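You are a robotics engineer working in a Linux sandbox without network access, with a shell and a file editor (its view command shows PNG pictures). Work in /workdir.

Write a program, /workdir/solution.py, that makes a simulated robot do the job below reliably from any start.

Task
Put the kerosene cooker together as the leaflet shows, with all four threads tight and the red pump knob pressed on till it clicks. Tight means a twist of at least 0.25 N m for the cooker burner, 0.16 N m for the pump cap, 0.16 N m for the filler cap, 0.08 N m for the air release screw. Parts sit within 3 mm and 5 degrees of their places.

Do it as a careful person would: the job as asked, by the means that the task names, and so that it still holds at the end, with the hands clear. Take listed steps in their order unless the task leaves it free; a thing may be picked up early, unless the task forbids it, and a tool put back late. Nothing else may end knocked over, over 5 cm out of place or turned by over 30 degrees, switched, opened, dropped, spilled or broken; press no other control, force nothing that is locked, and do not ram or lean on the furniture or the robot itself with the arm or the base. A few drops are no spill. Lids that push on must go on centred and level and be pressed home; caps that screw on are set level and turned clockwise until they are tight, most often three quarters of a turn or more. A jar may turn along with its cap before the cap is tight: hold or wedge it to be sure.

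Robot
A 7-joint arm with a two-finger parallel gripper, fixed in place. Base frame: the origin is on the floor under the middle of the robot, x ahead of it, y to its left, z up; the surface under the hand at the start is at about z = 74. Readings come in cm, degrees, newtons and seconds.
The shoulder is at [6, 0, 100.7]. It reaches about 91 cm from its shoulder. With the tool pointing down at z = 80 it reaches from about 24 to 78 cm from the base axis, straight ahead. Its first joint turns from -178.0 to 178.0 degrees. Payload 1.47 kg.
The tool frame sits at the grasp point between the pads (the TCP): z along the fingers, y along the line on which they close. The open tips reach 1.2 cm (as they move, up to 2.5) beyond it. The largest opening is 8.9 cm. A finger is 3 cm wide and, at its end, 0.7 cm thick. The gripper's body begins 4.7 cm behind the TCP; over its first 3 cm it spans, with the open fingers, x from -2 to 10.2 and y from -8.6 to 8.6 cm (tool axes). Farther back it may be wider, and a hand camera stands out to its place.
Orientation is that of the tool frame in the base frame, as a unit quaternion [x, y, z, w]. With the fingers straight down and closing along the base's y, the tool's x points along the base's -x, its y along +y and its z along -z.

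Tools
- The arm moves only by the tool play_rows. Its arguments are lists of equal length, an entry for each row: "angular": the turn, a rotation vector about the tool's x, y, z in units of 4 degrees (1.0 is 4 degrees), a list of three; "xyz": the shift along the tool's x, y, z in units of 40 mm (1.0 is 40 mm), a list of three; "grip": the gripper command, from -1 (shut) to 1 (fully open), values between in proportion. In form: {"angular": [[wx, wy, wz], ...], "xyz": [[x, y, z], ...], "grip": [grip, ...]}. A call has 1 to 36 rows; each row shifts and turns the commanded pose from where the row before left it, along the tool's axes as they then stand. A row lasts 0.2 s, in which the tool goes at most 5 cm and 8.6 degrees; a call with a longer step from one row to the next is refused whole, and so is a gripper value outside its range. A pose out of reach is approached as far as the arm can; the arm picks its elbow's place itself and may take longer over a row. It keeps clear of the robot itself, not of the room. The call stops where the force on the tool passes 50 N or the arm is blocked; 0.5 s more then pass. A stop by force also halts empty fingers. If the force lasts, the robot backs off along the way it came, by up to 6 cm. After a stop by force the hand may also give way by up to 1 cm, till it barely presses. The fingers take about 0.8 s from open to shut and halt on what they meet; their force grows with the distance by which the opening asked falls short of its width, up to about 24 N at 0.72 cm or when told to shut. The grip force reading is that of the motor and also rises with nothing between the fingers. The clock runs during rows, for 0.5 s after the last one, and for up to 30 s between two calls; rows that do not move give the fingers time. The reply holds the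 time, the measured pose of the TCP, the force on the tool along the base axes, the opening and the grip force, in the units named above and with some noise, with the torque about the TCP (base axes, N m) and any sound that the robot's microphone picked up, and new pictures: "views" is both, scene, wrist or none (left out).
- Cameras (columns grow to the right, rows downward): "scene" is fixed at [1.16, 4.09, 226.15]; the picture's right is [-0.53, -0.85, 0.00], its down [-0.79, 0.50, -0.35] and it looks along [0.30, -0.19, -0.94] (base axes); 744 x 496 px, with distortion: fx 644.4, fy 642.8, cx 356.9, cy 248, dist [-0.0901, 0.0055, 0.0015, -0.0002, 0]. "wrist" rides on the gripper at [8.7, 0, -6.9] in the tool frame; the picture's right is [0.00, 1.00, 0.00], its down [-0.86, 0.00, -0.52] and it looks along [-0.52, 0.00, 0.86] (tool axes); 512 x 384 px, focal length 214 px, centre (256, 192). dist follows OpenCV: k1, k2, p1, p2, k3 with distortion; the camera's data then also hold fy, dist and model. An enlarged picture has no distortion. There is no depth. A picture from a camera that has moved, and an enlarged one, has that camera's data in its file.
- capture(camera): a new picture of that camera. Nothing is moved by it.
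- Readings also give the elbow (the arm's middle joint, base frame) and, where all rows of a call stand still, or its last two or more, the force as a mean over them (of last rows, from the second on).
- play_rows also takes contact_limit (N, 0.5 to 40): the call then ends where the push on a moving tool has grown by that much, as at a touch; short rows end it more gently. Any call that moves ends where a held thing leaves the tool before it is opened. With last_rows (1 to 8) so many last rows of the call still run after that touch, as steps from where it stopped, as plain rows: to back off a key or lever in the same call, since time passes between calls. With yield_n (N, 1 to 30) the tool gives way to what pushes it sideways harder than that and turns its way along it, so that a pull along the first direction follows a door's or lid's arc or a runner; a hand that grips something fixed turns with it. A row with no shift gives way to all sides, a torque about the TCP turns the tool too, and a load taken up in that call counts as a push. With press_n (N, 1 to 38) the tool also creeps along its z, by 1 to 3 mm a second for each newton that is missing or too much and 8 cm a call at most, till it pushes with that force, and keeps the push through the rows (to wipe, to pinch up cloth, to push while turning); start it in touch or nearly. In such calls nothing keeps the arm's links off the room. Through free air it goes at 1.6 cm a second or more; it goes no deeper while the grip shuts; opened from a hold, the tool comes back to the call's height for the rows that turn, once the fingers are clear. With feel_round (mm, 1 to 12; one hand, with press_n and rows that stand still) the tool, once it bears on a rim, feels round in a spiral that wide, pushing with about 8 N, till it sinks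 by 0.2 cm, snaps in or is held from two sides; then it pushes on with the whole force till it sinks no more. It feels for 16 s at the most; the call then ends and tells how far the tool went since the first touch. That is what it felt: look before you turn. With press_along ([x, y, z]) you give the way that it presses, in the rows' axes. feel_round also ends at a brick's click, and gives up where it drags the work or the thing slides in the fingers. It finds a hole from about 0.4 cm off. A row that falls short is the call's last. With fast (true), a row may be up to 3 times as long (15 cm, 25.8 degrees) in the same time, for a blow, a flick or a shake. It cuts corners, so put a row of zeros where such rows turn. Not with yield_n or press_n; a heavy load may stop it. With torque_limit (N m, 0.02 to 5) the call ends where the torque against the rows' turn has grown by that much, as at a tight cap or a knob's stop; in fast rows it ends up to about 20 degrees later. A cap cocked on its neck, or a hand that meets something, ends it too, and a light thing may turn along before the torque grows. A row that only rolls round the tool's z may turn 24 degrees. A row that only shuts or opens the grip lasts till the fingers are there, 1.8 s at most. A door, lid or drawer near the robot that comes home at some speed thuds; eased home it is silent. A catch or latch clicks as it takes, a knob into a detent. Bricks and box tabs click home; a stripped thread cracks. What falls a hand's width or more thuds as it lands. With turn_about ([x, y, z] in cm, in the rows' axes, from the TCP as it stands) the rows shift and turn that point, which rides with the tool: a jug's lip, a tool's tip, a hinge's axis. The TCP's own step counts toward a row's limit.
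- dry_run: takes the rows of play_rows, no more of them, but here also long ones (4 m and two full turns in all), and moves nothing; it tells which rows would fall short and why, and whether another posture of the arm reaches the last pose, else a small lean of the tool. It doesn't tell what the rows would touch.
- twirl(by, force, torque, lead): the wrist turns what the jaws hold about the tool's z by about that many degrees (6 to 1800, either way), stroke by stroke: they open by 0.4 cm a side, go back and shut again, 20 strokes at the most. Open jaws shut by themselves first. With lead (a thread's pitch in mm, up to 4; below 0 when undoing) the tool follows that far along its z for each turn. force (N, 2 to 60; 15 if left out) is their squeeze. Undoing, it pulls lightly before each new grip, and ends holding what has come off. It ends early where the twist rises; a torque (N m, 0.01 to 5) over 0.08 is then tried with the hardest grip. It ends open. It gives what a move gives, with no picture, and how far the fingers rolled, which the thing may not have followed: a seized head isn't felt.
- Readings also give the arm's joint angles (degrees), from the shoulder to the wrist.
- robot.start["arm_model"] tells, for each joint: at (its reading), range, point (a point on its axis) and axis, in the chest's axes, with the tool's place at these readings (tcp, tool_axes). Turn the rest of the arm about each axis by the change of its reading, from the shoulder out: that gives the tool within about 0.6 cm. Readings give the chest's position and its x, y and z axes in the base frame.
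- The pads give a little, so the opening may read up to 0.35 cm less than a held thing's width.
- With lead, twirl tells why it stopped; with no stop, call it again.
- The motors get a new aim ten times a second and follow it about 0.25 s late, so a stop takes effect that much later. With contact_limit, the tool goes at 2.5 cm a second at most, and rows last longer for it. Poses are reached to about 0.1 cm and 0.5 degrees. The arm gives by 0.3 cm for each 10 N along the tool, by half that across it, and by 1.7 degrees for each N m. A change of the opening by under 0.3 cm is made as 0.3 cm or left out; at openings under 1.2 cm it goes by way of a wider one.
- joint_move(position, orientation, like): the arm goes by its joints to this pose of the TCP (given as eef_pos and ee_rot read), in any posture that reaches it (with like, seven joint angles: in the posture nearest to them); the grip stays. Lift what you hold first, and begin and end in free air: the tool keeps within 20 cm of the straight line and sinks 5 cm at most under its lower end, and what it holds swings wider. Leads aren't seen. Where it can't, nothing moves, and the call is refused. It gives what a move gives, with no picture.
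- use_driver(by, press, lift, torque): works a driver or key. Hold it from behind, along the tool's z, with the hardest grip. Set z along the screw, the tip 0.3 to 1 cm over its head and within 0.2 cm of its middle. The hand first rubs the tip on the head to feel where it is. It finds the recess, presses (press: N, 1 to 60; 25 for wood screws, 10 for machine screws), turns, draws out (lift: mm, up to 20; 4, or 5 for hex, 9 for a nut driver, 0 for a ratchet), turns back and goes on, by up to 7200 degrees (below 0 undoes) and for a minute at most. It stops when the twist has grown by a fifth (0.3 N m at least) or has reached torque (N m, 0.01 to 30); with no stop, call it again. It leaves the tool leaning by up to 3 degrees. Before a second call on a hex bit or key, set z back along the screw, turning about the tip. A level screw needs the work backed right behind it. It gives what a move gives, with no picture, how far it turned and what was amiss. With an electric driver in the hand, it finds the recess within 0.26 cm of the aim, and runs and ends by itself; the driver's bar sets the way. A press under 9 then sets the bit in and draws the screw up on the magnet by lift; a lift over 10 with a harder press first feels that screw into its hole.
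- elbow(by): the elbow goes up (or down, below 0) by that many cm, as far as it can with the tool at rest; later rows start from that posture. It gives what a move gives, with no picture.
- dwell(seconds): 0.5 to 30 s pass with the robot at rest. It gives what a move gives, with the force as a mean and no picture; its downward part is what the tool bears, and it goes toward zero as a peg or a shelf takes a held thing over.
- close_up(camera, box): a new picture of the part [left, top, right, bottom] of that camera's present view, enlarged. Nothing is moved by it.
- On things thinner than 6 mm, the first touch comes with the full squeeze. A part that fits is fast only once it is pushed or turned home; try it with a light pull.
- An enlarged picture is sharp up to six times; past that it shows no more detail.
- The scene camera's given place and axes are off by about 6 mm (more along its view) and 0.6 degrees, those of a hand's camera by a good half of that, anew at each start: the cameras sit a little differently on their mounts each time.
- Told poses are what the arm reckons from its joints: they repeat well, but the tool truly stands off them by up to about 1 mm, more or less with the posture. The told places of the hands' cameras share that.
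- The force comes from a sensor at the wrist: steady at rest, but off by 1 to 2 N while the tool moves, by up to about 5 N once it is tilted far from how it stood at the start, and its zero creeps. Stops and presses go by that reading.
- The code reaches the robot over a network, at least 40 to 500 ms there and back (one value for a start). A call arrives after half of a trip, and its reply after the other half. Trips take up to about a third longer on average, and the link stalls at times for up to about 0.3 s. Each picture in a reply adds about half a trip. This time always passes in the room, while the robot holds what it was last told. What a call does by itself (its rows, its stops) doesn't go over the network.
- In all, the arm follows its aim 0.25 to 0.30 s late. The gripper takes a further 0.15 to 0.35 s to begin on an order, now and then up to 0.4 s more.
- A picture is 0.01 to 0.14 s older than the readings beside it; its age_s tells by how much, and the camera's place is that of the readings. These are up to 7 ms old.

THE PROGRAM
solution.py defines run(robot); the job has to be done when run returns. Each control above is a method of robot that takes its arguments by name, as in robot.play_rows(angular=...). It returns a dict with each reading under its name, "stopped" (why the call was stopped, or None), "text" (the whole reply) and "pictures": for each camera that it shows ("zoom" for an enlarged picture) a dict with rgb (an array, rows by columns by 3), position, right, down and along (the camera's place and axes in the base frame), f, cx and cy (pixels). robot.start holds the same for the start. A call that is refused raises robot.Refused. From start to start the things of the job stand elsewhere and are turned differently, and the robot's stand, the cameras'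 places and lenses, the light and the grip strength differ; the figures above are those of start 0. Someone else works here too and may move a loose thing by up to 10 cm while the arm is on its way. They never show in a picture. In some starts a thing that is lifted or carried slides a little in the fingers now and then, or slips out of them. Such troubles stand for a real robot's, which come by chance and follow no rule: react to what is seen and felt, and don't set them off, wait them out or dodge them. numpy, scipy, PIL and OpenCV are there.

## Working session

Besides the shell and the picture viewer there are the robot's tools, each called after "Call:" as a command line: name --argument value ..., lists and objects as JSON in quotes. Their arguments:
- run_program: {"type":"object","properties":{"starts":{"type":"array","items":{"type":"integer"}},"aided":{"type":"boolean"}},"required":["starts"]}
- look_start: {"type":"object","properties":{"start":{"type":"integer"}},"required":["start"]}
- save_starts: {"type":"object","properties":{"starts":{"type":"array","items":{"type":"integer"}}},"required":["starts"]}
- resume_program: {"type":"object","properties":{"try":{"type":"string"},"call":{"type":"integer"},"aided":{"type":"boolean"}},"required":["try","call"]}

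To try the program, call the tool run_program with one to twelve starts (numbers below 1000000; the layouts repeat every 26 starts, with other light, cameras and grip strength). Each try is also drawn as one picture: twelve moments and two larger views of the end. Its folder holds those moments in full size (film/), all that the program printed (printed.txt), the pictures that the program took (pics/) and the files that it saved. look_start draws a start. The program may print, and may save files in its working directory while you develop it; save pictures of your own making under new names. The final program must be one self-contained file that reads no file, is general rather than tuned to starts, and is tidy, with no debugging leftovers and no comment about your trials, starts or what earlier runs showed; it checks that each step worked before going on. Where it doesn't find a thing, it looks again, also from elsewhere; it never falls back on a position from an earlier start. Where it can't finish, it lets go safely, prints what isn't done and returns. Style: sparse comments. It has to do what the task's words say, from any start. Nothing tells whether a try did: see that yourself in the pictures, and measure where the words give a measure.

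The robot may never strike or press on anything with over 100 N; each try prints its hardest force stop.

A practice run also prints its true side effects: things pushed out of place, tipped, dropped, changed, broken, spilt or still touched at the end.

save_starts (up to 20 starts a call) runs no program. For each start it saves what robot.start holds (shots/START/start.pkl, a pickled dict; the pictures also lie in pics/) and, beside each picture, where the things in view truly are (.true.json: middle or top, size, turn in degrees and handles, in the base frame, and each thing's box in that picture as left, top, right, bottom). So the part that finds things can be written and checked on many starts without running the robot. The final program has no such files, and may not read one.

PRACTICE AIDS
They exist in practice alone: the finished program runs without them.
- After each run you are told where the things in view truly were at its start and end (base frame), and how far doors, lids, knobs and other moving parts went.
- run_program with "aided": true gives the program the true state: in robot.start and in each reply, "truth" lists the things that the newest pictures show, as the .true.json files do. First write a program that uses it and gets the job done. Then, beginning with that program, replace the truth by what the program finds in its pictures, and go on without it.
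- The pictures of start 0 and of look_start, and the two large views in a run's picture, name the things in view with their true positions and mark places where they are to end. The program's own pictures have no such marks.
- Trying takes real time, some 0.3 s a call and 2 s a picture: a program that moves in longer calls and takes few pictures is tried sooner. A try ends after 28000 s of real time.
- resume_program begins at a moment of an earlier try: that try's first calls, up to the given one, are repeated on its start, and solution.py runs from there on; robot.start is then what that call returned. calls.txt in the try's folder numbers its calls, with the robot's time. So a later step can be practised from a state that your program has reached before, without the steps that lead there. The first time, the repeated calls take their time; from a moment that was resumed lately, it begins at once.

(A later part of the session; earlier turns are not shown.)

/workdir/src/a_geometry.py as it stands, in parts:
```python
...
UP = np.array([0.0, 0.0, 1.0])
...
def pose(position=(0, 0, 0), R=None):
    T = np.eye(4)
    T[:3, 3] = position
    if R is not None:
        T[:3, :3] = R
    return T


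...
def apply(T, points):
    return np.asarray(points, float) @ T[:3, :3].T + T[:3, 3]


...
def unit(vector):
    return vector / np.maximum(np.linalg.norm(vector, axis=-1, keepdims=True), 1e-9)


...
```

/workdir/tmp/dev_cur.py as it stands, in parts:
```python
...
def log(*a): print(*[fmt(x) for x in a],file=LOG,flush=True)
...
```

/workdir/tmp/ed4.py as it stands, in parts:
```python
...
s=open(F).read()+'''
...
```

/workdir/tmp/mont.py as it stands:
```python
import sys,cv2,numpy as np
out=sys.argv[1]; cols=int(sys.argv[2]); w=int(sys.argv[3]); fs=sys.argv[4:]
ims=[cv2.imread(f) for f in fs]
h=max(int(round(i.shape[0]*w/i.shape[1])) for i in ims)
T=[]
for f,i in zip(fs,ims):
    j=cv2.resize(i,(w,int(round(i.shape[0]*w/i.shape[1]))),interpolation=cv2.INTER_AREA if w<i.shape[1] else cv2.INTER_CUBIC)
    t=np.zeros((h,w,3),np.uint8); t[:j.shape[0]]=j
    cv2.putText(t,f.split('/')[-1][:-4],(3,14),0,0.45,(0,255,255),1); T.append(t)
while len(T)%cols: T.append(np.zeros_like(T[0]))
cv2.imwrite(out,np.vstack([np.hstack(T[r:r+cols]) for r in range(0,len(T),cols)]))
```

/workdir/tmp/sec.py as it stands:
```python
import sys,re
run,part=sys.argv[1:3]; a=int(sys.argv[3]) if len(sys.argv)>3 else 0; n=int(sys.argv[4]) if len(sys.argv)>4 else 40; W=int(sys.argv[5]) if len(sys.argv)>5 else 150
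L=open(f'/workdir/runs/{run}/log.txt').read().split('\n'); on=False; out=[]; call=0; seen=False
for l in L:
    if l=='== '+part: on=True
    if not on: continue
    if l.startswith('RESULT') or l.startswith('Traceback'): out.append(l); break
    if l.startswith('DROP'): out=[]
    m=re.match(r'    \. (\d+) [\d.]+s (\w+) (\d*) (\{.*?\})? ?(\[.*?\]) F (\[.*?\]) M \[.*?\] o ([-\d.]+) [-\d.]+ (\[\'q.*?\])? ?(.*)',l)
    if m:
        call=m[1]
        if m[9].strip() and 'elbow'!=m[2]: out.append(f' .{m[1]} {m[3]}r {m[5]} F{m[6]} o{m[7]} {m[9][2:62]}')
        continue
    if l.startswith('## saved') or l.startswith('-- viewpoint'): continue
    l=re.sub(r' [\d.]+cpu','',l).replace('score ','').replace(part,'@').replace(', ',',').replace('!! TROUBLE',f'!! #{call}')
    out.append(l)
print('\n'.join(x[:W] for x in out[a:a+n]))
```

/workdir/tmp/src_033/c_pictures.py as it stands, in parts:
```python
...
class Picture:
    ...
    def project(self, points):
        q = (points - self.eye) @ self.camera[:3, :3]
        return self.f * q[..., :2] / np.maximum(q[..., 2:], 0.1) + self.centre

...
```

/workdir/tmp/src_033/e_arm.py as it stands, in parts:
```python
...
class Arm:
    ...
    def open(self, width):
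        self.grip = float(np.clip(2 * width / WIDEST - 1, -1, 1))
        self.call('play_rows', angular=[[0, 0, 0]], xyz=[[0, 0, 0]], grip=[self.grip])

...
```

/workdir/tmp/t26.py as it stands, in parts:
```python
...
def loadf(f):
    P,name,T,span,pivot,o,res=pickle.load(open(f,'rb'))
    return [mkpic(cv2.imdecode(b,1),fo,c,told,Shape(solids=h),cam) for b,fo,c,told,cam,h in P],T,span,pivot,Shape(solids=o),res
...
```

```bash
cd /workdir && python3 tmp/sec.py 044_start13 'leg 4' 0 70 170; grep -n "saved" runs/044_start13/log.txt | tr '\n' ';' | cut -c1-1500
```

```text
DROP @ tilt 90 cz 0.6 gap 8.0 went 2 at [55.1,-19.4,74.6] inbody [9.0,17.0]
@: the @ is not where it was
!! #1456 the @ is not where it was
-- note 1483 missing [] {'@': [61.1,-15.6,-58,91]}
  fit 163 ends 0.32 n 124 x [0.05,0.2,-0.04] at [61.12,-15.65,74.85] tilt 91
  fit 164 ends 0.14 n 136 x [0.17,-0.08,-0.13] at [49.43,-23.18,74.37] tilt 89
-- free_spot @ [60.7,-5.7]
-- plan @ ((0,0),[-21.0,53.0,77.0,54.0,-0.0])
  fit 165 leg 1 0.4 n 88 x [-0.04] at [60.72,-5.78,79.64] tilt 90
  fit 166 leg 1 0.41 n 82 x [-0.05,-0.11,1.17] at [60.71,-5.79,79.39] tilt 89
  fit 167 leg 1 0.3 n 86 x [-0.11,-0.07,-0.35,2.72] at [60.6,-5.79,78.96] tilt 87
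 .1507 10r [53.78, -5.03, 76.56] F[-0.7, 0.3, -0.2] o1.21 stopped in row 8: the force on the tool change']
-- note 1534 missing [] {'@': [60.6,-5.5,-96,91]}
  fit 168 ends 0.17 n 128 x [-0.01,0.22,-0.11] at [60.75,-5.53,74.87] tilt 91
  fit 169 ends 0.19 n 141 x [-0.04,-0.01,0.01] at [46.71,-4.1,74.44] tilt 89
-- free_spot @ [57.7,-5.4]
-- plan @ ((0,0),[-6.0,48.0,77.0,0.0,0.0])
  fit 170 leg 1 0.37 n 104 x [-0.04] at [50.13,-11.66,79.59] tilt 90
  fit 171 leg 1 0.35 n 104 x [-0.04,0.0,-0.76] at [50.13,-11.65,79.5] tilt 89
  fit 172 leg 1 0.35 n 104 x [-0.02,-0.04,0.02,0.6] at [50.13,-11.68,79.69] tilt 91
 .1560 9r [50.67, -4.73, 76.65] F[-0.9, 0.3, -0.6] o1.15 stopped in row 7: the force on the tool change']
-- note 1587 missing [] {'@': [49.9,-11.6,174,90]}
  fit 173 ends 0.2 n 124 x [0.14,0.04,-0.08] at [49.74,-11.68,74.69] tilt 90
  fit 174 ends 0.24 n 124 x [-0.05,-0.03,-0.03] at [51.52,2.26,74.62] tilt 90
-- free_spot @ [57.9,2.7]
-- plan @ ((0,0),[-6.0,45.0,77.0,90.0,-0.0])
  fit 175 leg 1 0.5 n 79 x [-0.01] at [57.89,2.67,79.62] tilt 90
  fit 176 leg 1 0.5 n 79 x [-0.01,-0.01,0.22] at [57.88,2.67,79.57] tilt 90
  fit 177 leg 1 0.51 n 80 x [-0.1,-0.01,-0.04,-0.08] at [57.78,2.66,79.59] tilt 90
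 .1611 10r [50.95, 2.32, 76.54] F[-0.3, 0.2, -0.2] o1.15 stopped in row 7: the force on the tool change']
-- note 1638 missing [] {'@': [58.0,2.7,-87,92]}
  fit 178 ends 0.14 n 127 x [-0.03,0.23,-0.07] at [58.03,2.75,75.09] tilt 92
  fit 179 ends 0.2 n 140 x [-0.01,0.42,0.08] at [43.91,1.92,74.87] tilt 88
-- free_spot @ [57.9,2.7]
-- plan @ ((0,0),[3.0,45.0,77.0,0.0,-0.0])
  fit 180 leg 1 0.34 n 104 x [-0.1] at [51.36,-4.57,79.47] tilt 90
  fit 181 leg 1 0.34 n 103 x [-0.11,-0.1,-1.77] at [51.37,-4.56,79.15] tilt 88
  fit 182 leg 1 0.22 n 91 x [-0.01,-0.1,0.34,5.7] at [51.36,-4.57,80.5] tilt 95
 .1664 12r [50.94, 2.29, 77.11] F[-1.2, 0.4, 0.2] o1.15 stopped in row 7: the force on the tool change']
-- note 1692 missing ['@'] {}
-- note 1733 missing ['@'] {}
-- note 1774 missing [] {'@': [56.7,-5.5,-131,143]}
  fit 183 ends 0.1 n 107 x [-0.28,-0.19,-0.99] at [57.41,-5.76,85.85] tilt 143
  fit 184 ends 0.06 n 150 x [-0.27,-0.24,-1.38] at [51.35,-0.43,74.89] tilt 37
-- note 1809 missing ['@'] {}
-- note 1851 missing ['@'] {}
-- note 1892 missing [] {'@': [53.6,7.4,-12,124]}
  fit 185 ends 0.17 n 122 x [0.33,-0.14,0.75] at [53.8,6.82,81.74] tilt 124
  fit 186 ends 0.15 n 134 x [0.34,-0.33,0.86] at [51.33,-4.48,73.67] tilt 56
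 .1907 4r [51.37, -1.87, 87.38] F[-0.9, -0.4, -0.1] o2.76 the forearm leant on something, up to 56 N', 'hardest press 
@: stopped on the way (stopped in row 4: the arm was blocked (forearm on something outside))
!! #1907 stopped on the way (stopped in row 4: the arm was blocked (forearm on something outside))
 .1908 8r [51.41, -1.9, 95.36] F[-0.9, -0.3, 0.0] o2.76 hardest press of base, trunk or arm so far: 55 N', 'stops so
-- free_spot @ [57.9,2.7]
-- plan @ ((0,0),[0.0,46.0,80.0,78.0,34.0])
 .1909 1r [51.4, -1.89, 95.36] F[-0.83, -0.31, 0.11] o2.76 hardest press of base, trunk or arm so far: 55 N', 'stops so
 .1910 8r [51.96, -0.07, 95.42] F[-0.9, -0.1, -0.6] o2.76 hardest press of base, trunk or arm so far: 55 N', 'stops so
 .1911 3r [51.96, 0.1, 86.54] F[-0.6, 0.0, -0.1] o2.76 hardest press of base, trunk or arm so far: 55 N', 'stops so
 .1912 3r [51.99, 0.06, 85.42] F[-1.0, 0.5, 0.0] o2.76 hardest press of base, trunk or arm so far: 55 N', 'stops so
 .1913 r [51.99, 0.05, 85.43] F[-0.94, 0.45, -0.03] o2.76 hardest press of base, trunk or arm so far: 55 N', 'stops so
 .1914 20r [52.05, 0.08, 79.66] F[-0.5, 0.2, -0.2] o2.76 hardest press of base, trunk or arm so far: 55 N', 'stops so
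 .1915 1r [52.04, 0.08, 79.66] F[-0.58, 0.18, -0.1] o0.0 hardest press of base, trunk or arm so far: 55 N', 'stops so
 .1916 1r [52.04, 0.08, 79.66] F[-0.56, 0.2, -0.1] o2.79 hardest press of base, trunk or arm so far: 55 N', 'stops so
@: the @ is not where it was
!! #1916 the @ is not where it was
 .1917 8r [52.0, 0.05, 87.64] F[-0.8, 0.2, -0.2] o2.79 hardest press of base, trunk or arm so far: 55 N', 'stops so
 .1918 21r [42.08, -1.1, 110.01] F[-0.7, 0.4, -0.2] o2.79 hardest press of base, trunk or arm so far: 55 N', 'stops so
 .1919 r [42.16, -1.1, 110.02] F[-0.8, 0.5, -0.3] o2.79 hardest press of base, trunk or arm so far: 55 N', 'stops so
 .1920 r [42.13, -1.11, 110.05] F[-0.83, 0.49, -0.28] o2.79 hardest press of base, trunk or arm so far: 55 N', 'stops so
 .1927 7r [40.16, 11.22, 109.83] F[-0.8, 0.3, -0.3] o2.79 hardest press of base, trunk or arm so far: 55 N', 'stops so
22:## saved prepared 72;50:## saved done spirit cup 94;76:## saved trouble 113;246:## saved done burner 282;269:## saved trouble 298;299:## saved trouble 333;316:## saved trouble 345;345:## saved trouble 379;370:## saved trouble 409;387:## saved trouble 421;416:## saved trouble 455;472:## saved trouble 491;506:## saved trouble 518;550:## saved trouble 589;593:## saved trouble 659;636:## saved trouble 729;679:## saved trouble 799;722:## saved trouble 869;765:## saved trouble 939;830:## saved trouble 1009;865:## saved done wind ring 1037;905:## saved done leg 1 1070;931:## saved trouble 1089;1000:## saved trouble 1260;1010:## saved trouble 1265;1020:## saved trouble 1270;1030:## saved trouble 1275;1040:## saved trouble 1280;1050:## saved trouble 1285;1085:## saved trouble 1290;1113:## saved trouble 1311;1217:## saved done leg 3 1442;1239:## saved trouble 1457;1478:## saved trouble 1907;1492:## saved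 trouble 1916;1793:## saved done leg 4 2454;1942:## saved done air screw 2591;1972:## saved trouble 2614;2050:## saved done filler cap 2696;2074:## saved trouble 2713;2102:## saved trouble 2755;2111:## saved trouble 2759;2120:## saved trouble 2763;2129:## saved trouble 2767;2138:## saved trouble 2771;2147:## saved trouble 2775;2181:## saved trouble 2779;2187:## saved trouble 2782;
```

```bash
cd /workdir && cat tmp/fake.py tmp/t25.py tmp/t27.py tmp/t26.py; cat tmp/slips.py; python3 tmp/slips.py 2>&1 | tail -20
```

```text
exec(open('/workdir/tmp/off.py').read())
class Fake:
    Refused=KeyError
def fake(path):
    a,j,n=pickle.load(open(path,'rb')); arm=Arm.__new__(Arm); arm.__dict__.update(a); arm.robot=Fake()
    arm.state=pickle.load(open('/workdir/shots/0/start.pkl','rb'))
    job=Job(arm); job.__dict__.update(j); job.load=job.load and (PART[job.load[0]],job.load[1]); return job
def survey_of(f):
    pics,tint,names,w,c,after=pickle.load(open(f,'rb')); S=Survey()
    for b,fo,ce,told,cam,h in pics: S.add(mkpic(cv2.imdecode(b,1),fo,ce,told,Shape(solids=h),cam))
    return S,names,w,c,after
exec(open('/workdir/tmp/off.py').read())
def loadn(f):
    pics,tint,names,w,c,w2=pickle.load(open(f,'rb')); s=Survey(tint)
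    for b,fo,ce,told,cam,h in pics: s.add(mkpic(cv2.imdecode(b,1),fo,ce,told,Shape(solids=h),cam))
    return s,names,w
if __name__=='__main__':
    s,names,w=loadn(sys.argv[1]); cols=[]
    for p,m in s.views[:3]:
        v=p.rgb[:,:,::-1]//2; v[m['steel']>0]=(120,60,0); v[m['shiny']>110]=(255,255,255); cols.append(np.vstack([p.rgb[60:900,:,::-1],v[60:900]]))
    cv2.imwrite('tmp/m.png',cv2.resize(np.hstack(cols),None,fx=.45,fy=.45,interpolation=cv2.INTER_AREA))
    others=sum((SHAPES[n].at(T) for n,T in w.items() if n not in names),Shape())
    for p,e in s.streaks(): print([q for q,_ in s.views].index(p),np.round(e).tolist())
    for looks in ANY_LOOKS[names[0]]:
        if looks.shaft: print([(round(sc,2),round(tilt(T)),np.round(apply(T,np.mean(looks.shaft)*UP),1).tolist()) for sc,T in s.rods(looks.shaft,others,s.table_top())])
exec(open('/workdir/tmp/t25.py').read().split('if __name')[0])
# crops round a world point in each view of a survey: rgb + masks
def crops(f,pt,r=110):
    s,names,w=loadn(f); out=[]
    for p,m in s.views:
        if p.frames(np.array(pt,float),5):
            u=np.round(p.project(np.array(pt,float))).astype(int); v=p.rgb[:,:,::-1]//2
            v[m['steel']>0]=(120,60,0); v[m['brass']>0]=(0,200,255); v[m['red']>0]=(0,0,255); v[m['shiny']>110]=(255,255,255); v[m['any']==0]=0
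            out.append(np.vstack([cv2.getRectSubPix(np.ascontiguousarray(x),(2*r,2*r),tuple(map(float,u))) for x in (p.rgb[:,:,::-1],v)]))
    return out
if __name__=='__main__':
    pt=eval(sys.argv[1]); ims=[c for f in sys.argv[2:] for c in crops(f,pt)]
    cv2.imwrite('tmp/m.png',np.hstack(ims[:7]))
exec(open('/workdir/tmp/off.py').read())
def loadf(f):
    P,name,T,span,pivot,o,res=pickle.load(open(f,'rb'))
    return [mkpic(cv2.imdecode(b,1),fo,c,told,Shape(solids=h),cam) for b,fo,c,told,cam,h in P],T,span,pivot,Shape(solids=o),res
def hue(p,s=1.5):
    level=np.log(cv2.GaussianBlur(p.rgb.astype(np.float32),(0,0),s)+8)
    return level-level.mean(2,keepdims=True)
if __name__=='__main__':
    ims=[]
    for f,j in (('041_start129/f005',1),('041_start129/f005',2),('032_start8/f016',0),('032_start8/f016',2),('032_start8/f016',3),('032_start8/f018',0),('032_start8/f029',0),('031_start8/f072',0)):
        p=loadf(f'runs/{f}.pkl')[0][j]; h=hue(p)
        ims.append(np.vstack([p.rgb,np.uint8(np.clip(128+h*400,0,255))])[:,:,::-1])
    cv2.imwrite('tmp/m.png',cv2.resize(np.vstack([np.hstack(ims[:4]),np.hstack(ims[4:])]),None,fx=.65,fy=.65,interpolation=cv2.INTER_AREA))
import re,glob,sys
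for f in sys.argv[1:]:
    try: L=open(f+'/log.txt').read().split('\n')
    except FileNotFoundError: continue
    part=None; out=[]
    for i,l in enumerate(L):
        if l.startswith('== '): part=l[3:]
        if 'left the tool' in l and l.startswith('    .'):
            m=re.match(r'    \. (\d+) ([\d.]+)s (\w+) (\d*)',l); r=re.search(r'row (\d+)',l)
            out.append(f'SLIP {part} #{m[1]} row {r and r[1]}/{m[4]}')
        elif l.startswith('!!') and not any('left the tool' in x for x in L[i-3:i]):
            p=[x for x in L[i-6:i] if x.startswith('    .')]
            o=re.search(r' o ([-\d.]+)',p[-1])[1] if p else ''
            out.append(f'[{part}: {l[11:28]} o={o}]')
    print(f[5:],out[:5])
```

```bash
cd /workdir && ls runs/044_start13/f16[3-9]_* runs/044_start13/f17[0-9]_* | tr '\n' ' ' | sed 's#runs/044_start13/##g'; R=runs/044_start13; python3 tmp/mont.py tmp/m.png 4 360 $R/f168_[0-3]*jpg $R/f178_[0-3]*jpg $R/f165_0*jpg $R/f170_0*jpg $R/f175_0*jpg $R/f180_0*jpg
```

```text
f163_0_ends.jpg f163_1_ends.jpg f163_2_ends.jpg f163_3_ends.jpg f164_0_ends.jpg f164_1_ends.jpg f164_2_ends.jpg f164_3_ends.jpg f165_0_leg1.jpg f166_0_leg1.jpg f167_0_leg1.jpg f168_0_ends.jpg f168_1_ends.jpg f168_2_ends.jpg f168_3_ends.jpg f169_0_ends.jpg f169_1_ends.jpg f169_2_ends.jpg f169_3_ends.jpg f170_0_leg1.jpg f171_0_leg1.jpg f172_0_leg1.jpg f173_0_ends.jpg f173_1_ends.jpg f173_2_ends.jpg f173_3_ends.jpg f174_0_ends.jpg f174_1_ends.jpg f174_2_ends.jpg f174_3_ends.jpg f175_0_leg1.jpg f176_0_leg1.jpg f177_0_leg1.jpg f178_0_ends.jpg f178_1_ends.jpg f178_2_ends.jpg f178_3_ends.jpg f179_0_ends.jpg f179_1_ends.jpg f179_2_ends.jpg f179_3_ends.jpg 
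```

View /workdir/tmp/m.png

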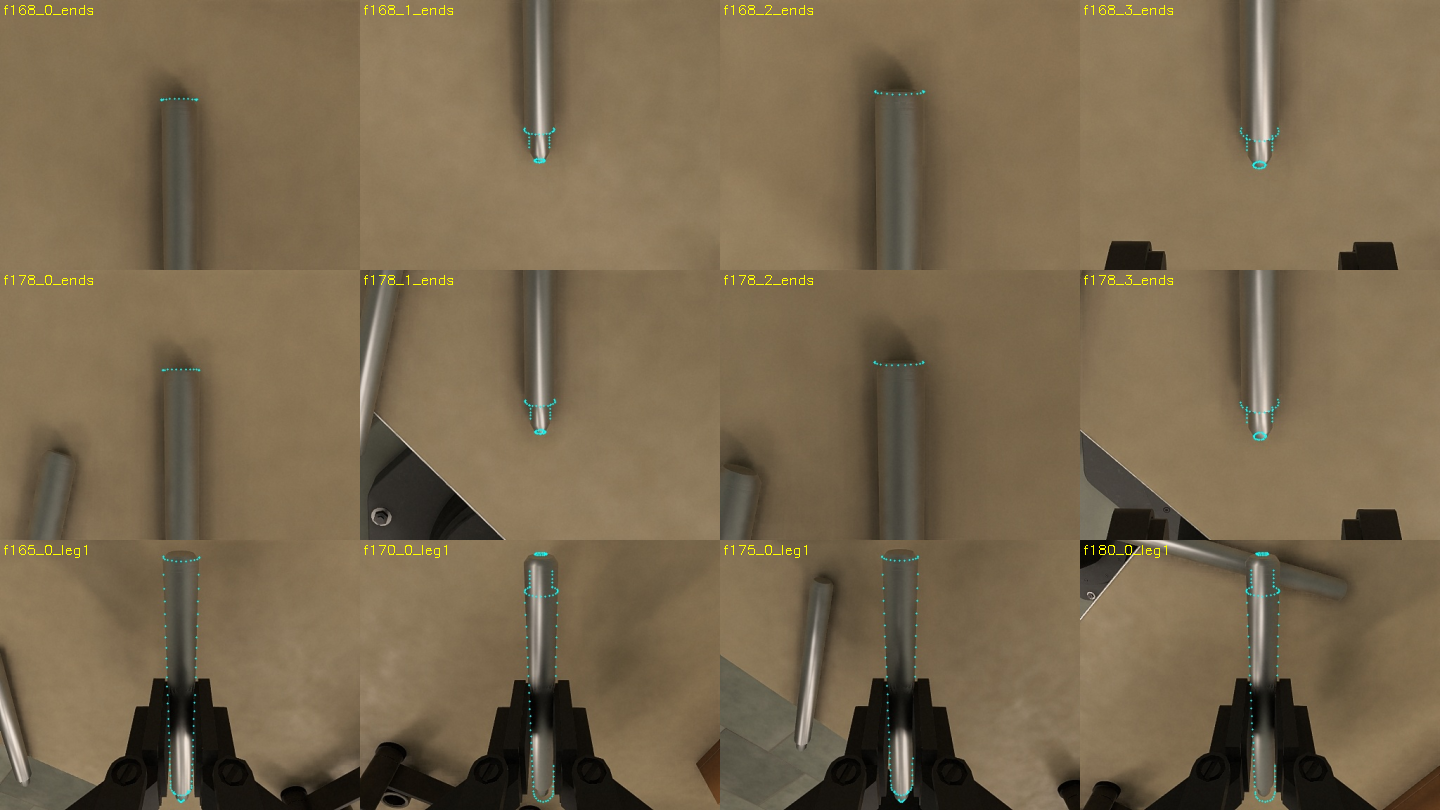

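```bash
cd /workdir && cat > tmp/t30.py <<'E'
exec(open('/workdir/tmp/t26.py').read().split('if __name')[0])
R='runs/044_start13/'
ims=[loadf(R+f+'.pkl')[0][j].rgb[:,:,::-1] for f,j in (('f165',0),('f170',0),('f168',2),('f168',3))]
ims[0]=cv2.resize(ims[0][:128,170:341],(512,384),interpolation=cv2.INTER_CUBIC); ims[1]=cv2.resize(ims[1][:128,170:341],(512,384),interpolation=cv2.INTER_CUBIC)
ims[2]=cv2.resize(ims[2][40:232,128:384],(512,384)); ims[3]=cv2.resize(ims[3][100:292,128:384],(512,384))
cv2.imwrite('tmp/m.png',np.vstack([np.hstack(ims[:2]),np.hstack(ims[2:])]))
E
python3 tmp/t30.py
```

```text
(no output)
```

View /workdir/tmp/m.png

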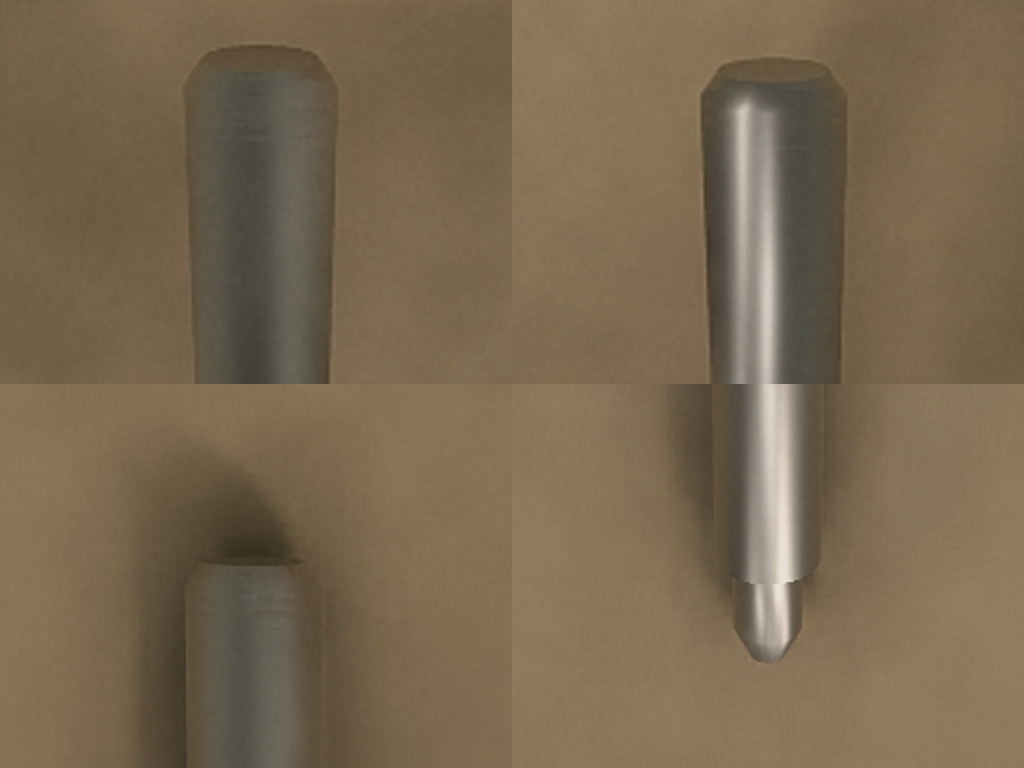

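```bash
cd /workdir && python3 tmp/slips.py runs/018_* runs/019_* runs/020_* runs/033_* | cut -c1-200; ls runs/*/f*_0_ends.jpg | wc -l; cat tmp/off.py
```

```text
018_start53 ['[spirit cup: spirit cup the bo o=5.28]', '[inner cap: inner cap the inn o=3.96]', '[inner cap: inner cap the inn o=3.96]', '[filler cap: filler cap the bo o=3.16]', '[filler cap: filler 
018_start59 ['[spirit cup: spirit cup the bo o=5.38]', '[spirit cup: spirit cup the bo o=5.38]', '[spirit cup: spirit cup the bo o=5.38]', '[spirit cup: spirit cup the bo o=5.38]']
018_start72 ['SLIP spirit cup #86 row 4/13', '[burner: burner the burner o=6.2]', 'SLIP leg 4 #389 row 5/5', '[leg 4: leg 4 the leg 4 i o=2.79]', '[leg 4: leg 4 the leg 4 i o=2.79]']
019_start104 ['[burner: the burner is not o=6.24]', 'SLIP leg 1 #287 row 5/5', '[filler cap: the filler cap is o=4.8]', '[filler cap: the filler cap is o=4.8]', '[filler cap: the filler cap is o=4.8]'
019_start105 []
019_start106 []
019_start107 ['SLIP leg 4 #308 row 5/5', '[leg 4: the body is not w o=1.21]', '[leg 4: the body is not w o=1.15]', '[leg 4: the body is not w o=1.21]', '[leg 4: the body is not w o=1.15]']
019_start108 []
019_start109 []
019_start110 []
019_start111 ['SLIP outer cap #195 row 1/24', '[air screw: the air screw is  o=4.61]', '[air screw: the air screw is  o=4.61]', '[air screw: the air screw is  o=4.61]', '[air screw: the air screw is  
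020_start112 ['SLIP leg 1 #266 row 5/5', 'SLIP pan support #403 row 10/27', 'SLIP filler cap #596 row 16/16', '[filler cap: the filler cap is o=0.0]', '[filler cap: the filler cap is o=0.0]']
020_start113 ['[inner cap: the inner cap is  o=4.0]']
020_start114 []
020_start115 []
020_start116 []
020_start117 []
020_start118 []
020_start119 []
020_start120 ['SLIP knob #700 row 10/22']
020_start121 []
020_start122 []
020_start123 ['SLIP pump cap #597 row 5/5']
033_start124 ['[filler cap: the filler cap is o=4.81]']
033_start125 ['[inner cap: the inner cap is  o=4.0]', '[inner cap: the inner cap is  o=4.0]', '[inner cap: the inner cap is  o=4.0]']
033_start126 ['[burner: the burner is not o=6.2]']
033_start127 []
033_start128 []
033_start129 ['[inner cap: the inner cap is  o=4.03]', 'SLIP leg 1 #284 row 7/18', '[leg 1: stopped on the wa o=2.79]', '[leg 1: stopped on the wa o=2.79]', '[leg 1: stopped on the wa o=2.79]']
033_start130 []
033_start140 ['[burner: the body is not w o=4.56]', '[burner: the body is not w o=4.56]']
164
import pickle,time,glob,sys,os
os.chdir('/workdir')
exec(''.join(open(f).read() for f in sorted(glob.glob('src/[a-z]_*.py'))))
sys.path.insert(0,'tmp'); from vis import sheet
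TRUE = {'spirit cup':'spirit cup','cooker burner':'burner','inner burner cap':'inner cap','outer burner cap':'outer cap','wind ring':'wind ring','pan support':'pan support','air release screw':'air screw','filler cap':'filler cap','pump plunger':'plunger','pump cap':'pump cap','pump knob':'knob','kerosene cooker body':'body'}
def true_where(truth):
    w={}; n=0
    for t in truth:
        T=standing(*t['centre'][:2],t['yaw']); name=TRUE.get(t['name'])
        if t['name']=='cooker leg': n+=1; w[f'leg {n}']=raised(T,.6)
        elif t['name']=='leaflet': w['leaflet']=T@pose(R=turn('z',90))@pose([-7.4,0,0])
        elif name=='body': w[name]=T@pose([-6.78,.14,0])
        elif name=='plunger': w[name]=raised(T,.6); w['block']=T
        elif name=='air screw': w[name]=T@LOOKS['air screw'][1].offset
        elif name: w[name]=T
    if n==4:
        L=[w[f'leg {i}'] for i in (1,2,3,4)]; w['holder']=pose(np.r_[np.mean([l[:2,3] for l in L],0),TABLE],L[0][:3,:3])
    return w
def mkpic(rgb,f,centre,told,hand,camera=None):
    p=Picture(dict(rgb=rgb,f=f,cx=centre[0]+.5,cy=centre[1]+.5,position=told[:3,3],right=told[:3,0],down=told[:3,1],along=told[:3,2]),hand=hand)
    if camera is not None: p.camera=camera
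    return p
def draw(im,p,shape,T,others=Shape(),c=(255,255,0)):
    for u in p.project(apply(T,p.outline(shape,T,others)[:,:3])): cv2.circle(im,tuple(np.round(u).astype(int)),1,c,-1)
    return im
```

```bash
cd /workdir && cat > tmp/t31.py <<'E'
exec(open('/workdir/tmp/t26.py').read().split('if __name')[0])
fs=sorted(f.replace('_0_ends.jpg','.pkl') for f in glob.glob('runs/*/f*_0_ends.jpg'))
def strip(p,T,s):
    x=np.arange(-1.3,1.31,.04)
    pts=apply(T,np.dstack([*np.meshgrid(x,[0]*len(s)),np.repeat(s[:,None],len(x),1)]))
    return cv2.remap(cv2.GaussianBlur(p.rgb,(0,0),1),p.project(pts).astype(np.float32),None,cv2.INTER_LINEAR)
sets=[]
for f in fs[::2]:
    P,T,span,pivot,o,res=loadf(f)
    sets.append((f,P,pivot if abs(pivot[2,2])<.9 else T@pose(7*UP),span,o))
pickle.dump([s[0] for s in sets],open('tmp/ends_list.pkl','wb'))
if __name__=='__main__':
    print(len(sets)); import collections; print(collections.Counter(s[0].split('/')[1] for s in sets))
    ims=[]
    for k,(f,P,pv,span,o) in enumerate(sets):
        z=pv[:3,2]; x=unit(np.cross(UP,z)); pv=pose(pv[:3,3],np.c_[x,np.cross(z,x),z])
        if len(P)<4: ims.append(np.zeros((230,66,3),np.uint8)); continue
        im=np.vstack([strip(P[2],pv,np.arange(-8.6,-4,.04)),strip(P[3],pv,np.arange(4,8.6,.04))])[:230,:,::-1].copy()
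        cv2.putText(im,str(k),(2,120),0,.4,(0,255,255)); ims.append(im)
    while len(ims)%21: ims.append(ims[0]*0)
    cv2.imwrite('tmp/m.png',np.vstack([np.hstack(ims[i:i+21]) for i in range(0,len(ims),21)]))
E
python3 tmp/t31.py
```

```text
82
Counter({'044_start15': 34, '044_start13': 15, '044_start17': 15, '044_start1': 6, '044_start14': 5, '044_start12': 4, '042_start129': 2, '041_start129': 1})
```

View /workdir/tmp/m.png

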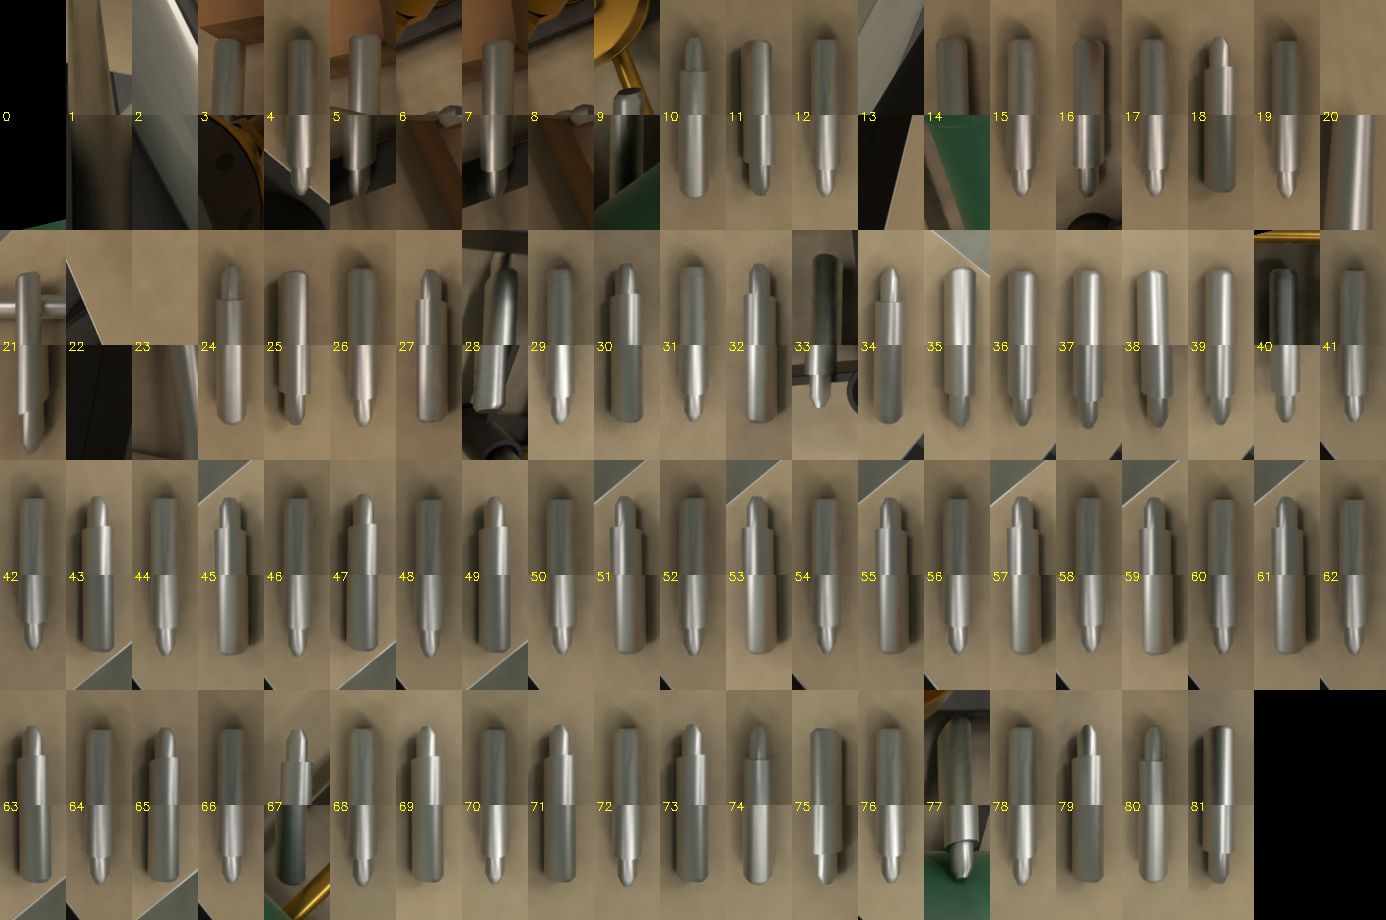

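```bash
cd /workdir && cat > tmp/t32.py <<'E'
exec(open('/workdir/tmp/t31.py').read().split('if __name')[0])
truth={}
for k in (4,5,7,11,12,15,16,17,19,21,25,26,29,31,33,35,36,37,38,39,40,41,42,44,46,48,50,52,54,56,58,60,62,64,66,68,70,72,75,76,77,78,81): truth[k]=1
for k in (10,18,24,27,28,30,32,34,43,45,47,49,51,53,55,57,59,61,63,65,67,69,71,73,74,79,80): truth[k]=-1
def taper(p,T,way,th):
    s=np.arange(3.5,9,.05); x=np.arange(-1,1.01,.05)
    pts=apply(T,np.dstack([*np.meshgrid(x,0*s),np.repeat(way*s[:,None],len(x),1)]))
    rgb=cv2.remap(np.log(cv2.GaussianBlur(p.rgb.astype(np.float32),(0,0),1.5)+3),p.project(pts).astype(np.float32),None,cv2.INTER_LINEAR,borderMode=cv2.BORDER_REPLICATE)
    g=rgb[...,2]-rgb[...,0]
    g=g-np.median(g[:,[0,-1]])
    w=(g>th*np.percentile(g[:30],85)).sum(1)*.05
    e=np.argmax(np.r_[w[30:],0]<.3)+30
    return s[e-1],w[e-20:e-5].mean()/max(.1,w[max(0,e-50):e-30].mean()) if e>36 else 1.
for th in (.3,.5):
  out=[]
  for k,(f,P,pv,span,o) in enumerate(sets):
    if len(P)<4: continue
    z=pv[:3,2]; x=unit(np.cross(UP,z)); pv=pose(pv[:3,3],np.c_[x,np.cross(z,x),z])
    r=np.array([taper(P[j],pv,(-1,1)[j%2],th) for j in range(4)])
    d=(r[[0,2],1].mean()-r[[1,3],1].mean())
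    out.append(f"{k}:{d*truth[k]:.2f}/{r[2,0]+r[3,0]:.1f}" if k in truth else f"({k}:{r[2,0]+r[3,0]:.1f})")
  print(' '.join(out))
E
python3 tmp/t32.py
```

```text
Traceback (most recent call last):
  File "/workdir/tmp/t32.py", line 1, in <module>
    exec(open('/workdir/tmp/t31.py').read().split('if __name')[0])
    ~~~~^^^^^^^^^^^^^^^^^^^^^^^^^^^^^^^^^^^^^^^^^^^^^^^^^^^^^^^^^^
  File "<string>", line 1
    exec(open('/workdir/tmp/t26.py').read().split('
                                                  ^
SyntaxError: unterminated string literal (detected at line 1)
```

```bash
cd /workdir && sed -i "1s/.*/__name__='x'; exec(open('\/workdir\/tmp\/t31.py').read())/" tmp/t32.py && python3 tmp/t32.py
```

```text
(0:17.9) (1:10.7) (2:10.6) (3:12.0) 4:-0.19/15.9 5:-0.08/14.5 (6:9.9) 7:-0.11/14.4 (8:9.9) (9:10.5) 10:0.29/14.4 11:0.27/14.1 12:0.33/14.2 (13:14.6) (14:15.1) 15:0.27/14.2 16:0.05/14.1 17:0.28/14.2 18:0.29/14.1 19:0.25/14.2 (20:17.9) 21:0.22/15.1 (22:15.1) (23:15.5) 24:0.35/14.3 25:0.29/14.1 26:0.30/14.2 27:0.34/14.0 28:0.08/13.5 29:0.32/14.1 30:0.37/14.2 31:0.29/14.1 32:0.35/14.2 33:0.17/13.9 34:0.40/14.1 35:0.96/16.1 36:0.32/14.1 37:0.32/14.2 38:0.36/14.1 39:0.32/14.1 40:0.30/14.0 41:0.27/13.9 42:0.25/14.0 43:1.04/16.0 44:0.24/14.2 45:0.28/14.2 46:0.29/14.2 47:1.09/16.1 48:0.26/14.2 49:1.02/16.0 50:0.29/14.1 51:0.25/14.2 52:0.26/14.2 53:-0.94/16.0 54:0.31/14.0 55:0.24/14.2 56:0.26/14.1 57:-0.95/16.0 58:0.30/14.1 59:-1.00/16.1 60:0.29/14.1 61:0.23/14.2 62:0.26/14.1 63:0.41/14.1 64:0.27/14.1 65:1.03/15.9 66:0.31/14.1 67:0.34/14.1 68:0.30/14.2 69:0.36/14.2 70:0.29/14.1 71:0.35/14.2 72:0.33/14.2 73:0.38/14.2 74:0.38/14.3 75:0.36/14.1 76:0.29/14.1 77:0.64/13.9 78:0.37/14.2 79:0.33/14.2 80:0.36/14.1 81:0.30/14.2
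(0:17.9) (1:10.7) (2:10.4) (3:12.0) 4:-0.00/15.5 5:0.27/14.3 (6:9.9) 7:0.24/14.1 (8:9.9) (9:10.3) 10:0.30/14.4 11:0.30/14.0 12:0.30/14.2 (13:14.4) (14:14.9) 15:0.25/14.1 16:0.04/14.0 17:0.28/14.1 18:0.29/14.1 19:0.27/14.2 (20:14.8) 21:0.28/15.0 (22:15.1) (23:15.3) 24:0.38/14.2 25:0.33/14.0 26:0.28/14.1 27:0.33/14.0 28:0.13/13.5 29:0.32/14.1 30:0.36/14.2 31:0.30/14.0 32:0.31/14.2 33:0.13/13.9 34:0.45/14.0 35:0.49/14.2 36:0.31/14.0 37:0.35/14.1 38:0.38/14.0 39:0.33/14.0 40:0.30/13.9 41:0.27/13.9 42:0.25/13.9 43:1.17/16.0 44:0.24/14.2 45:0.27/14.2 46:0.23/14.2 47:1.21/16.1 48:0.23/14.2 49:1.07/15.9 50:0.28/14.0 51:0.21/14.1 52:0.25/14.2 53:0.23/14.2 54:0.26/14.0 55:0.26/14.1 56:0.27/14.0 57:0.22/14.2 58:0.25/14.0 59:0.25/14.2 60:0.27/14.0 61:0.26/14.2 62:0.24/14.1 63:0.44/14.1 64:0.28/14.0 65:1.16/15.9 66:0.23/14.0 67:0.33/14.1 68:0.27/14.1 69:0.38/14.1 70:0.30/14.0 71:0.34/14.2 72:0.31/14.1 73:0.38/14.1 74:0.41/14.2 75:0.37/14.1 76:0.29/14.0 77:1.14/13.9 78:0.33/14.1 79:0.34/14.2 80:0.37/14.1 81:0.30/14.1
```

```bash
cd /workdir && sed -i 's/^\(.*\)out.append(\(.*\))$/&/' tmp/sec.py && cat tmp/sec.py; grep -n "DROP plunger" -A75 runs/044_start13/log.txt | grep -v "dwell" | sed "s/\['hardest press.*//; s/ M \[[^]]*\]//" | cut -c1-190 | grep -v '^\S*    \. .*rows [0-9]*  *\[.*o [0-9.]* [0-9.]*  *$' | head -40
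```

```text
import sys,re
run,part=sys.argv[1:3]; a=int(sys.argv[3]) if len(sys.argv)>3 else 0; n=int(sys.argv[4]) if len(sys.argv)>4 else 40; W=int(sys.argv[5]) if len(sys.argv)>5 else 150
L=open(f'/workdir/runs/{run}/log.txt').read().split('\n'); on=False; out=[]; call=0; seen=False
for l in L:
    if l=='== '+part: on=True
    if not on: continue
    if l.startswith('RESULT') or l.startswith('Traceback'): out.append(l); break
    if l.startswith('DROP'): out=[]
    m=re.match(r'    \. (\d+) [\d.]+s (\w+) (\d*) (\{.*?\})? ?(\[.*?\]) F (\[.*?\]) M \[.*?\] o ([-\d.]+) [-\d.]+ (\[\'q.*?\])? ?(.*)',l)
    if m:
        call=m[1]
        if m[9].strip() and 'elbow'!=m[2]: out.append(f' .{m[1]} {m[3]}r {m[5]} F{m[6]} o{m[7]} {m[9][2:62]}')
        continue
    if l.startswith('## saved') or l.startswith('-- viewpoint'): continue
    l=re.sub(r' [\d.]+cpu','',l).replace('score ','').replace(part,'@').replace(', ',',').replace('!! TROUBLE',f'!! #{call}')
    out.append(l)
print('\n'.join(x[:W] for x in out[a:a+n]))
2071:DROP plunger tilt 98 cz 1.0 gap 3.4 went 9 at [52.8, -23.7, 75.0] inbody [11.0, 12.0]
2072-plunger: the plunger is not where it was
2073-!! TROUBLE the plunger is not where it was
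2074-## saved trouble 2713
2077-    . 2716 4439.4s rows 1 {'contact_limit': 10} [51.57, -31.36, 99.85] F [0.0, 0.9, -0.5] o 0.0 22.5  
2079-  fit 249 plunger score 0.13 n 64 x [-0.18, -0.6] at [52.83, -32.98, 80.0]
2080-    . 2719 4443.8s rows 9  [38.15, -31.43, 109.95] F [-0.4, 0.7, -0.8] o 0.0 23.1 ['q', -25, -22, -16, 122, -8, 60, 6] 
2084-    . 2735 4453.2s rows 9  [51.43, -31.12, 102.95] F [-0.1, 0.7, -0.8] o 0.0 22.7 ['q', -21, 12, -16, 93, 3, 72, -2] 
2085-    . 2736 4455.0s rows 1 {'contact_limit': 10} [51.37, -31.11, 100.02] F [-0.4, 0.6, -0.4] o 0.0 22.3  
2087--- note 2743 missing [] {'plunger': [51.4, -28.4, 162, 97]} 6cpu
2091-    . 2749 4472.5s rows 3 {'contact_limit': 10} [53.33, -22.34, 92.06] F [-0.1, 0.8, -0.4] o 0.0 22.5  
2093-  fit 250 plunger@ score 0.59 n 183 x [-0.07, 0.2, 0.01] at [51.45, -28.42, 75.87] tilt 97
2094-  fit 251 plunger@ score 0.28 n 276 x [-0.08, 0.2, 0.11] at [55.36, -16.25, 74.2] tilt 83
2095--- free_spot plunger [53.2, 2.5] 1.3cpu
2096--- plan plunger ((0, 0), [-30.0, 53.0, 77.0, -78.0, 14.0]) 0.4cpu
2098-    . 2754 4483.2s rows 14  [52.15, -26.1, 92.05] F [-0.3, 1.7, -1.1] o 3.29 0.0 ['q', -5, 14, -21, 110, -12, 55, 89] 
2099-    . 2755 4487.0s rows 3 {'contact_limit': 10} [52.42, -26.24, 86.03] F [-1.3, 1.9, 0.6] o 3.32 0.0  
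2100-plunger: stopped on the way (stopped in row 3: the force on the tool changed by as much as was asked)
2101-!! TROUBLE stopped on the way (stopped in row 3: the force on the tool changed by as much as was asked)
2102-## saved trouble 2755
2104--- free_spot plunger [53.2, 2.5] 1.3cpu
2105--- plan plunger ((0, 0), [-30.0, 53.0, 77.0, -78.0, 14.0]) 0.4cpu
2108-    . 2759 4497.3s rows 4 {'contact_limit': 10} [52.37, -26.18, 85.96] F [-1.6, 2.2, 0.2] o 3.32 0.0  
2109-plunger: stopped on the way (stopped in row 4: the force on the tool changed by as much as was asked)
2110-!! TROUBLE stopped on the way (stopped in row 4: the force on the tool changed by as much as was asked)
2111-## saved trouble 2759
2113--- free_spot plunger [53.2, 2.5] 1.4cpu
2114--- plan plunger ((0, 0), [-30.0, 53.0, 77.0, -78.0, 14.0]) 0.4cpu
2117-    . 2763 4507.7s rows 4 {'contact_limit': 10} [52.29, -26.13, 85.98] F [-1.6, 1.7, 0.3] o 3.29 0.2  
2118-plunger: stopped on the way (stopped in row 4: the force on the tool changed by as much as was asked)
2119-!! TROUBLE stopped on the way (stopped in row 4: the force on the tool changed by as much as was asked)
2120-## saved trouble 2763
2122--- free_spot plunger [53.2, 2.5] 1.3cpu
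2123--- plan plunger ((0, 0), [-30.0, 53.0, 77.0, -78.0, 14.0]) 0.4cpu
2126-    . 2767 4518.1s rows 4 {'contact_limit': 10} [52.17, -26.08, 86.05] F [-1.3, 1.5, -0.8] o 3.29 0.1  
2127-plunger: stopped on the way (stopped in row 4: the force on the tool changed by as much as was asked)
2128-!! TROUBLE stopped on the way (stopped in row 4: the force on the tool changed by as much as was asked)
2129-## saved trouble 2767
2131--- free_spot plunger [53.2, 2.5] 1.2cpu
2132--- plan plunger ((0, 0), [-30.0, 53.0, 77.0, -78.0, 14.0]) 0.4cpu
```

```bash
cd /workdir; python3 tmp/sec.py 044_start15 'inner cap' 0 26 130; echo; python3 tmp/sec.py 044_start13 'inner cap' 0 26 130
```

```text
DROP @ tilt 0 cz 1.2 gap 2.2 went 6 at [37.7,38.2,75.2] inbody [5.0,3.0]
@: the @ is not where it was
!! #263 the @ is not where it was
  fit 35 @ 0.34 n 98 x [0.04,0.66] at [43.43,37.22,84.1]
-- note 287 missing [] {'@': [37.7,38.3,0,0]}
  fit 36 @ 0.65 n 156 x [0.02,-0.03] at [37.7,38.25,74.0]
  fit 37 @@ 0.26 n 170 x [-0.09,0.03,57.95] at [37.26,39.56,75.2] tilt 90
  fit 38 @@ 0.33 n 179 x [-0.05,0.01] at [37.67,38.34,76.5] tilt 180
-- plan @ ((0,0),[50.0,50.0,78.0,-105.0,0.0])
  fit 39 @ 0.68 n 98 x [0.03,-0.04] at [37.73,38.21,74.0]
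 .300 10r [37.75, 38.27, 80.59] F[-1.2, 0.1, 0.8] o4.0 stopped in row 10: the force on the tool chang']
@: something is in the way (stopped in row 10: the force on the tool changed by as much as was asked)
!! #300 something is in the way (stopped in row 10: the force on the tool changed by as much as was asked)
-- plan @ ((0,0),[50.0,50.0,78.0,105.0,-0.0])
  fit 40 @ 0.69 n 98 x [-0.01,0.02] at [37.72,38.23,74.0]
  fit 41 @ 0.57 n 98 x [-0.02,0.0] at [37.7,38.23,74.0]
 .312 8r [37.56, 38.15, 79.36] F[-1.3, -2.0, 2.2] o3.97 stopped in row 5: the force on the tool change']
@: the @ is not where it was
!! #312 the @ is not where it was
  fit 42 @ 0.33 n 98 x [0.03,0.66] at [43.42,37.22,84.1]
-- note 332 missing [] {'@': [37.7,38.3,0,0]}
  fit 43 @ 0.67 n 156 x [0.0,-0.0] at [37.71,38.29,74.0]
  fit 44 @@ 0.27 n 172 x [-0.11,0.06,59.14] at [37.24,39.59,75.2] tilt 90
  fit 45 @@ 0.36 n 177 x [-0.08,0.06] at [37.68,38.39,76.5] tilt 180
-- plan @ ((0,0),[50.0,50.0,78.0,-45.0,0.0])
  fit 46 @ 0.61 n 57 x [0.01,-0.04] at [37.72,38.24,74.0]

DROP @ tilt 180 cz 1.2 gap 1.8 went 8 at [36.9,-16.9,75.2] inbody [-5.0,5.0]
@: the @ is not where it was
!! #297 the @ is not where it was
  fit 30 @ 0.36 n 98 x [0.04,-0.65] at [36.75,-24.96,84.1]
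-- note 320 missing [] {'@': [36.9,-16.9,0,0]}
  fit 31 @ 0.38 n 196 x [-0.02,-0.07] at [36.84,-16.87,74.0]
  fit 32 @@ 0.26 n 255 x [-0.08,-0.08,-43.78] at [37.24,-18.01,75.2] tilt 90
  fit 33 @@ 0.49 n 230 x [0.01,-0.03] at [36.87,-16.92,76.5] tilt 180
-- free_spot @ [53.7,5.0]
-- plan @ ((0,0),[-29.0,35.0,77.0,-15.0,-0.0])
  fit 34 @@ 0.48 n 114 x [0.02,-0.04] at [36.89,-16.96,76.5] tilt 180
 .333 8r [36.99, -16.94, 81.61] F[-0.3, -0.4, 0.4] o4.0 stopped in row 7: the force on the tool change']
@: something is in the way (stopped in row 7: the force on the tool changed by as much as was asked)
!! #333 something is in the way (stopped in row 7: the force on the tool changed by as much as was asked)
-- free_spot @ [53.7,5.0]
-- plan @ ((0,0),[-29.0,35.0,77.0,135.0,0.0])
  fit 35 @@ 0.38 n 89 x [0.0,0.03] at [36.9,-16.93,76.5] tilt 180
  fit 36 @@ 0.37 n 65 x [0.03,0.02] at [36.93,-16.9,76.5] tilt 180
 .345 11r [36.94, -16.84, 79.22] F[-0.2, -0.2, 0.1] o4.0 stopped in row 5: the force on the tool change']
@: the @ is not where it was
!! #345 the @ is not where it was
-- note 362 missing [] {'@': [36.9,-16.9,0,0]}
  fit 37 @ 0.4 n 196 x [0.06,-0.06] at [36.85,-16.89,74.0]
  fit 38 @@ 0.26 n 247 x [-0.21,0.08,-41.59] at [37.53,-17.9,75.2] tilt 90
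  fit 39 @@ 0.5 n 230 x [0.07,-0.03] at [36.87,-16.91,76.5] tilt 180
-- free_spot @ [53.7,5.0]
```

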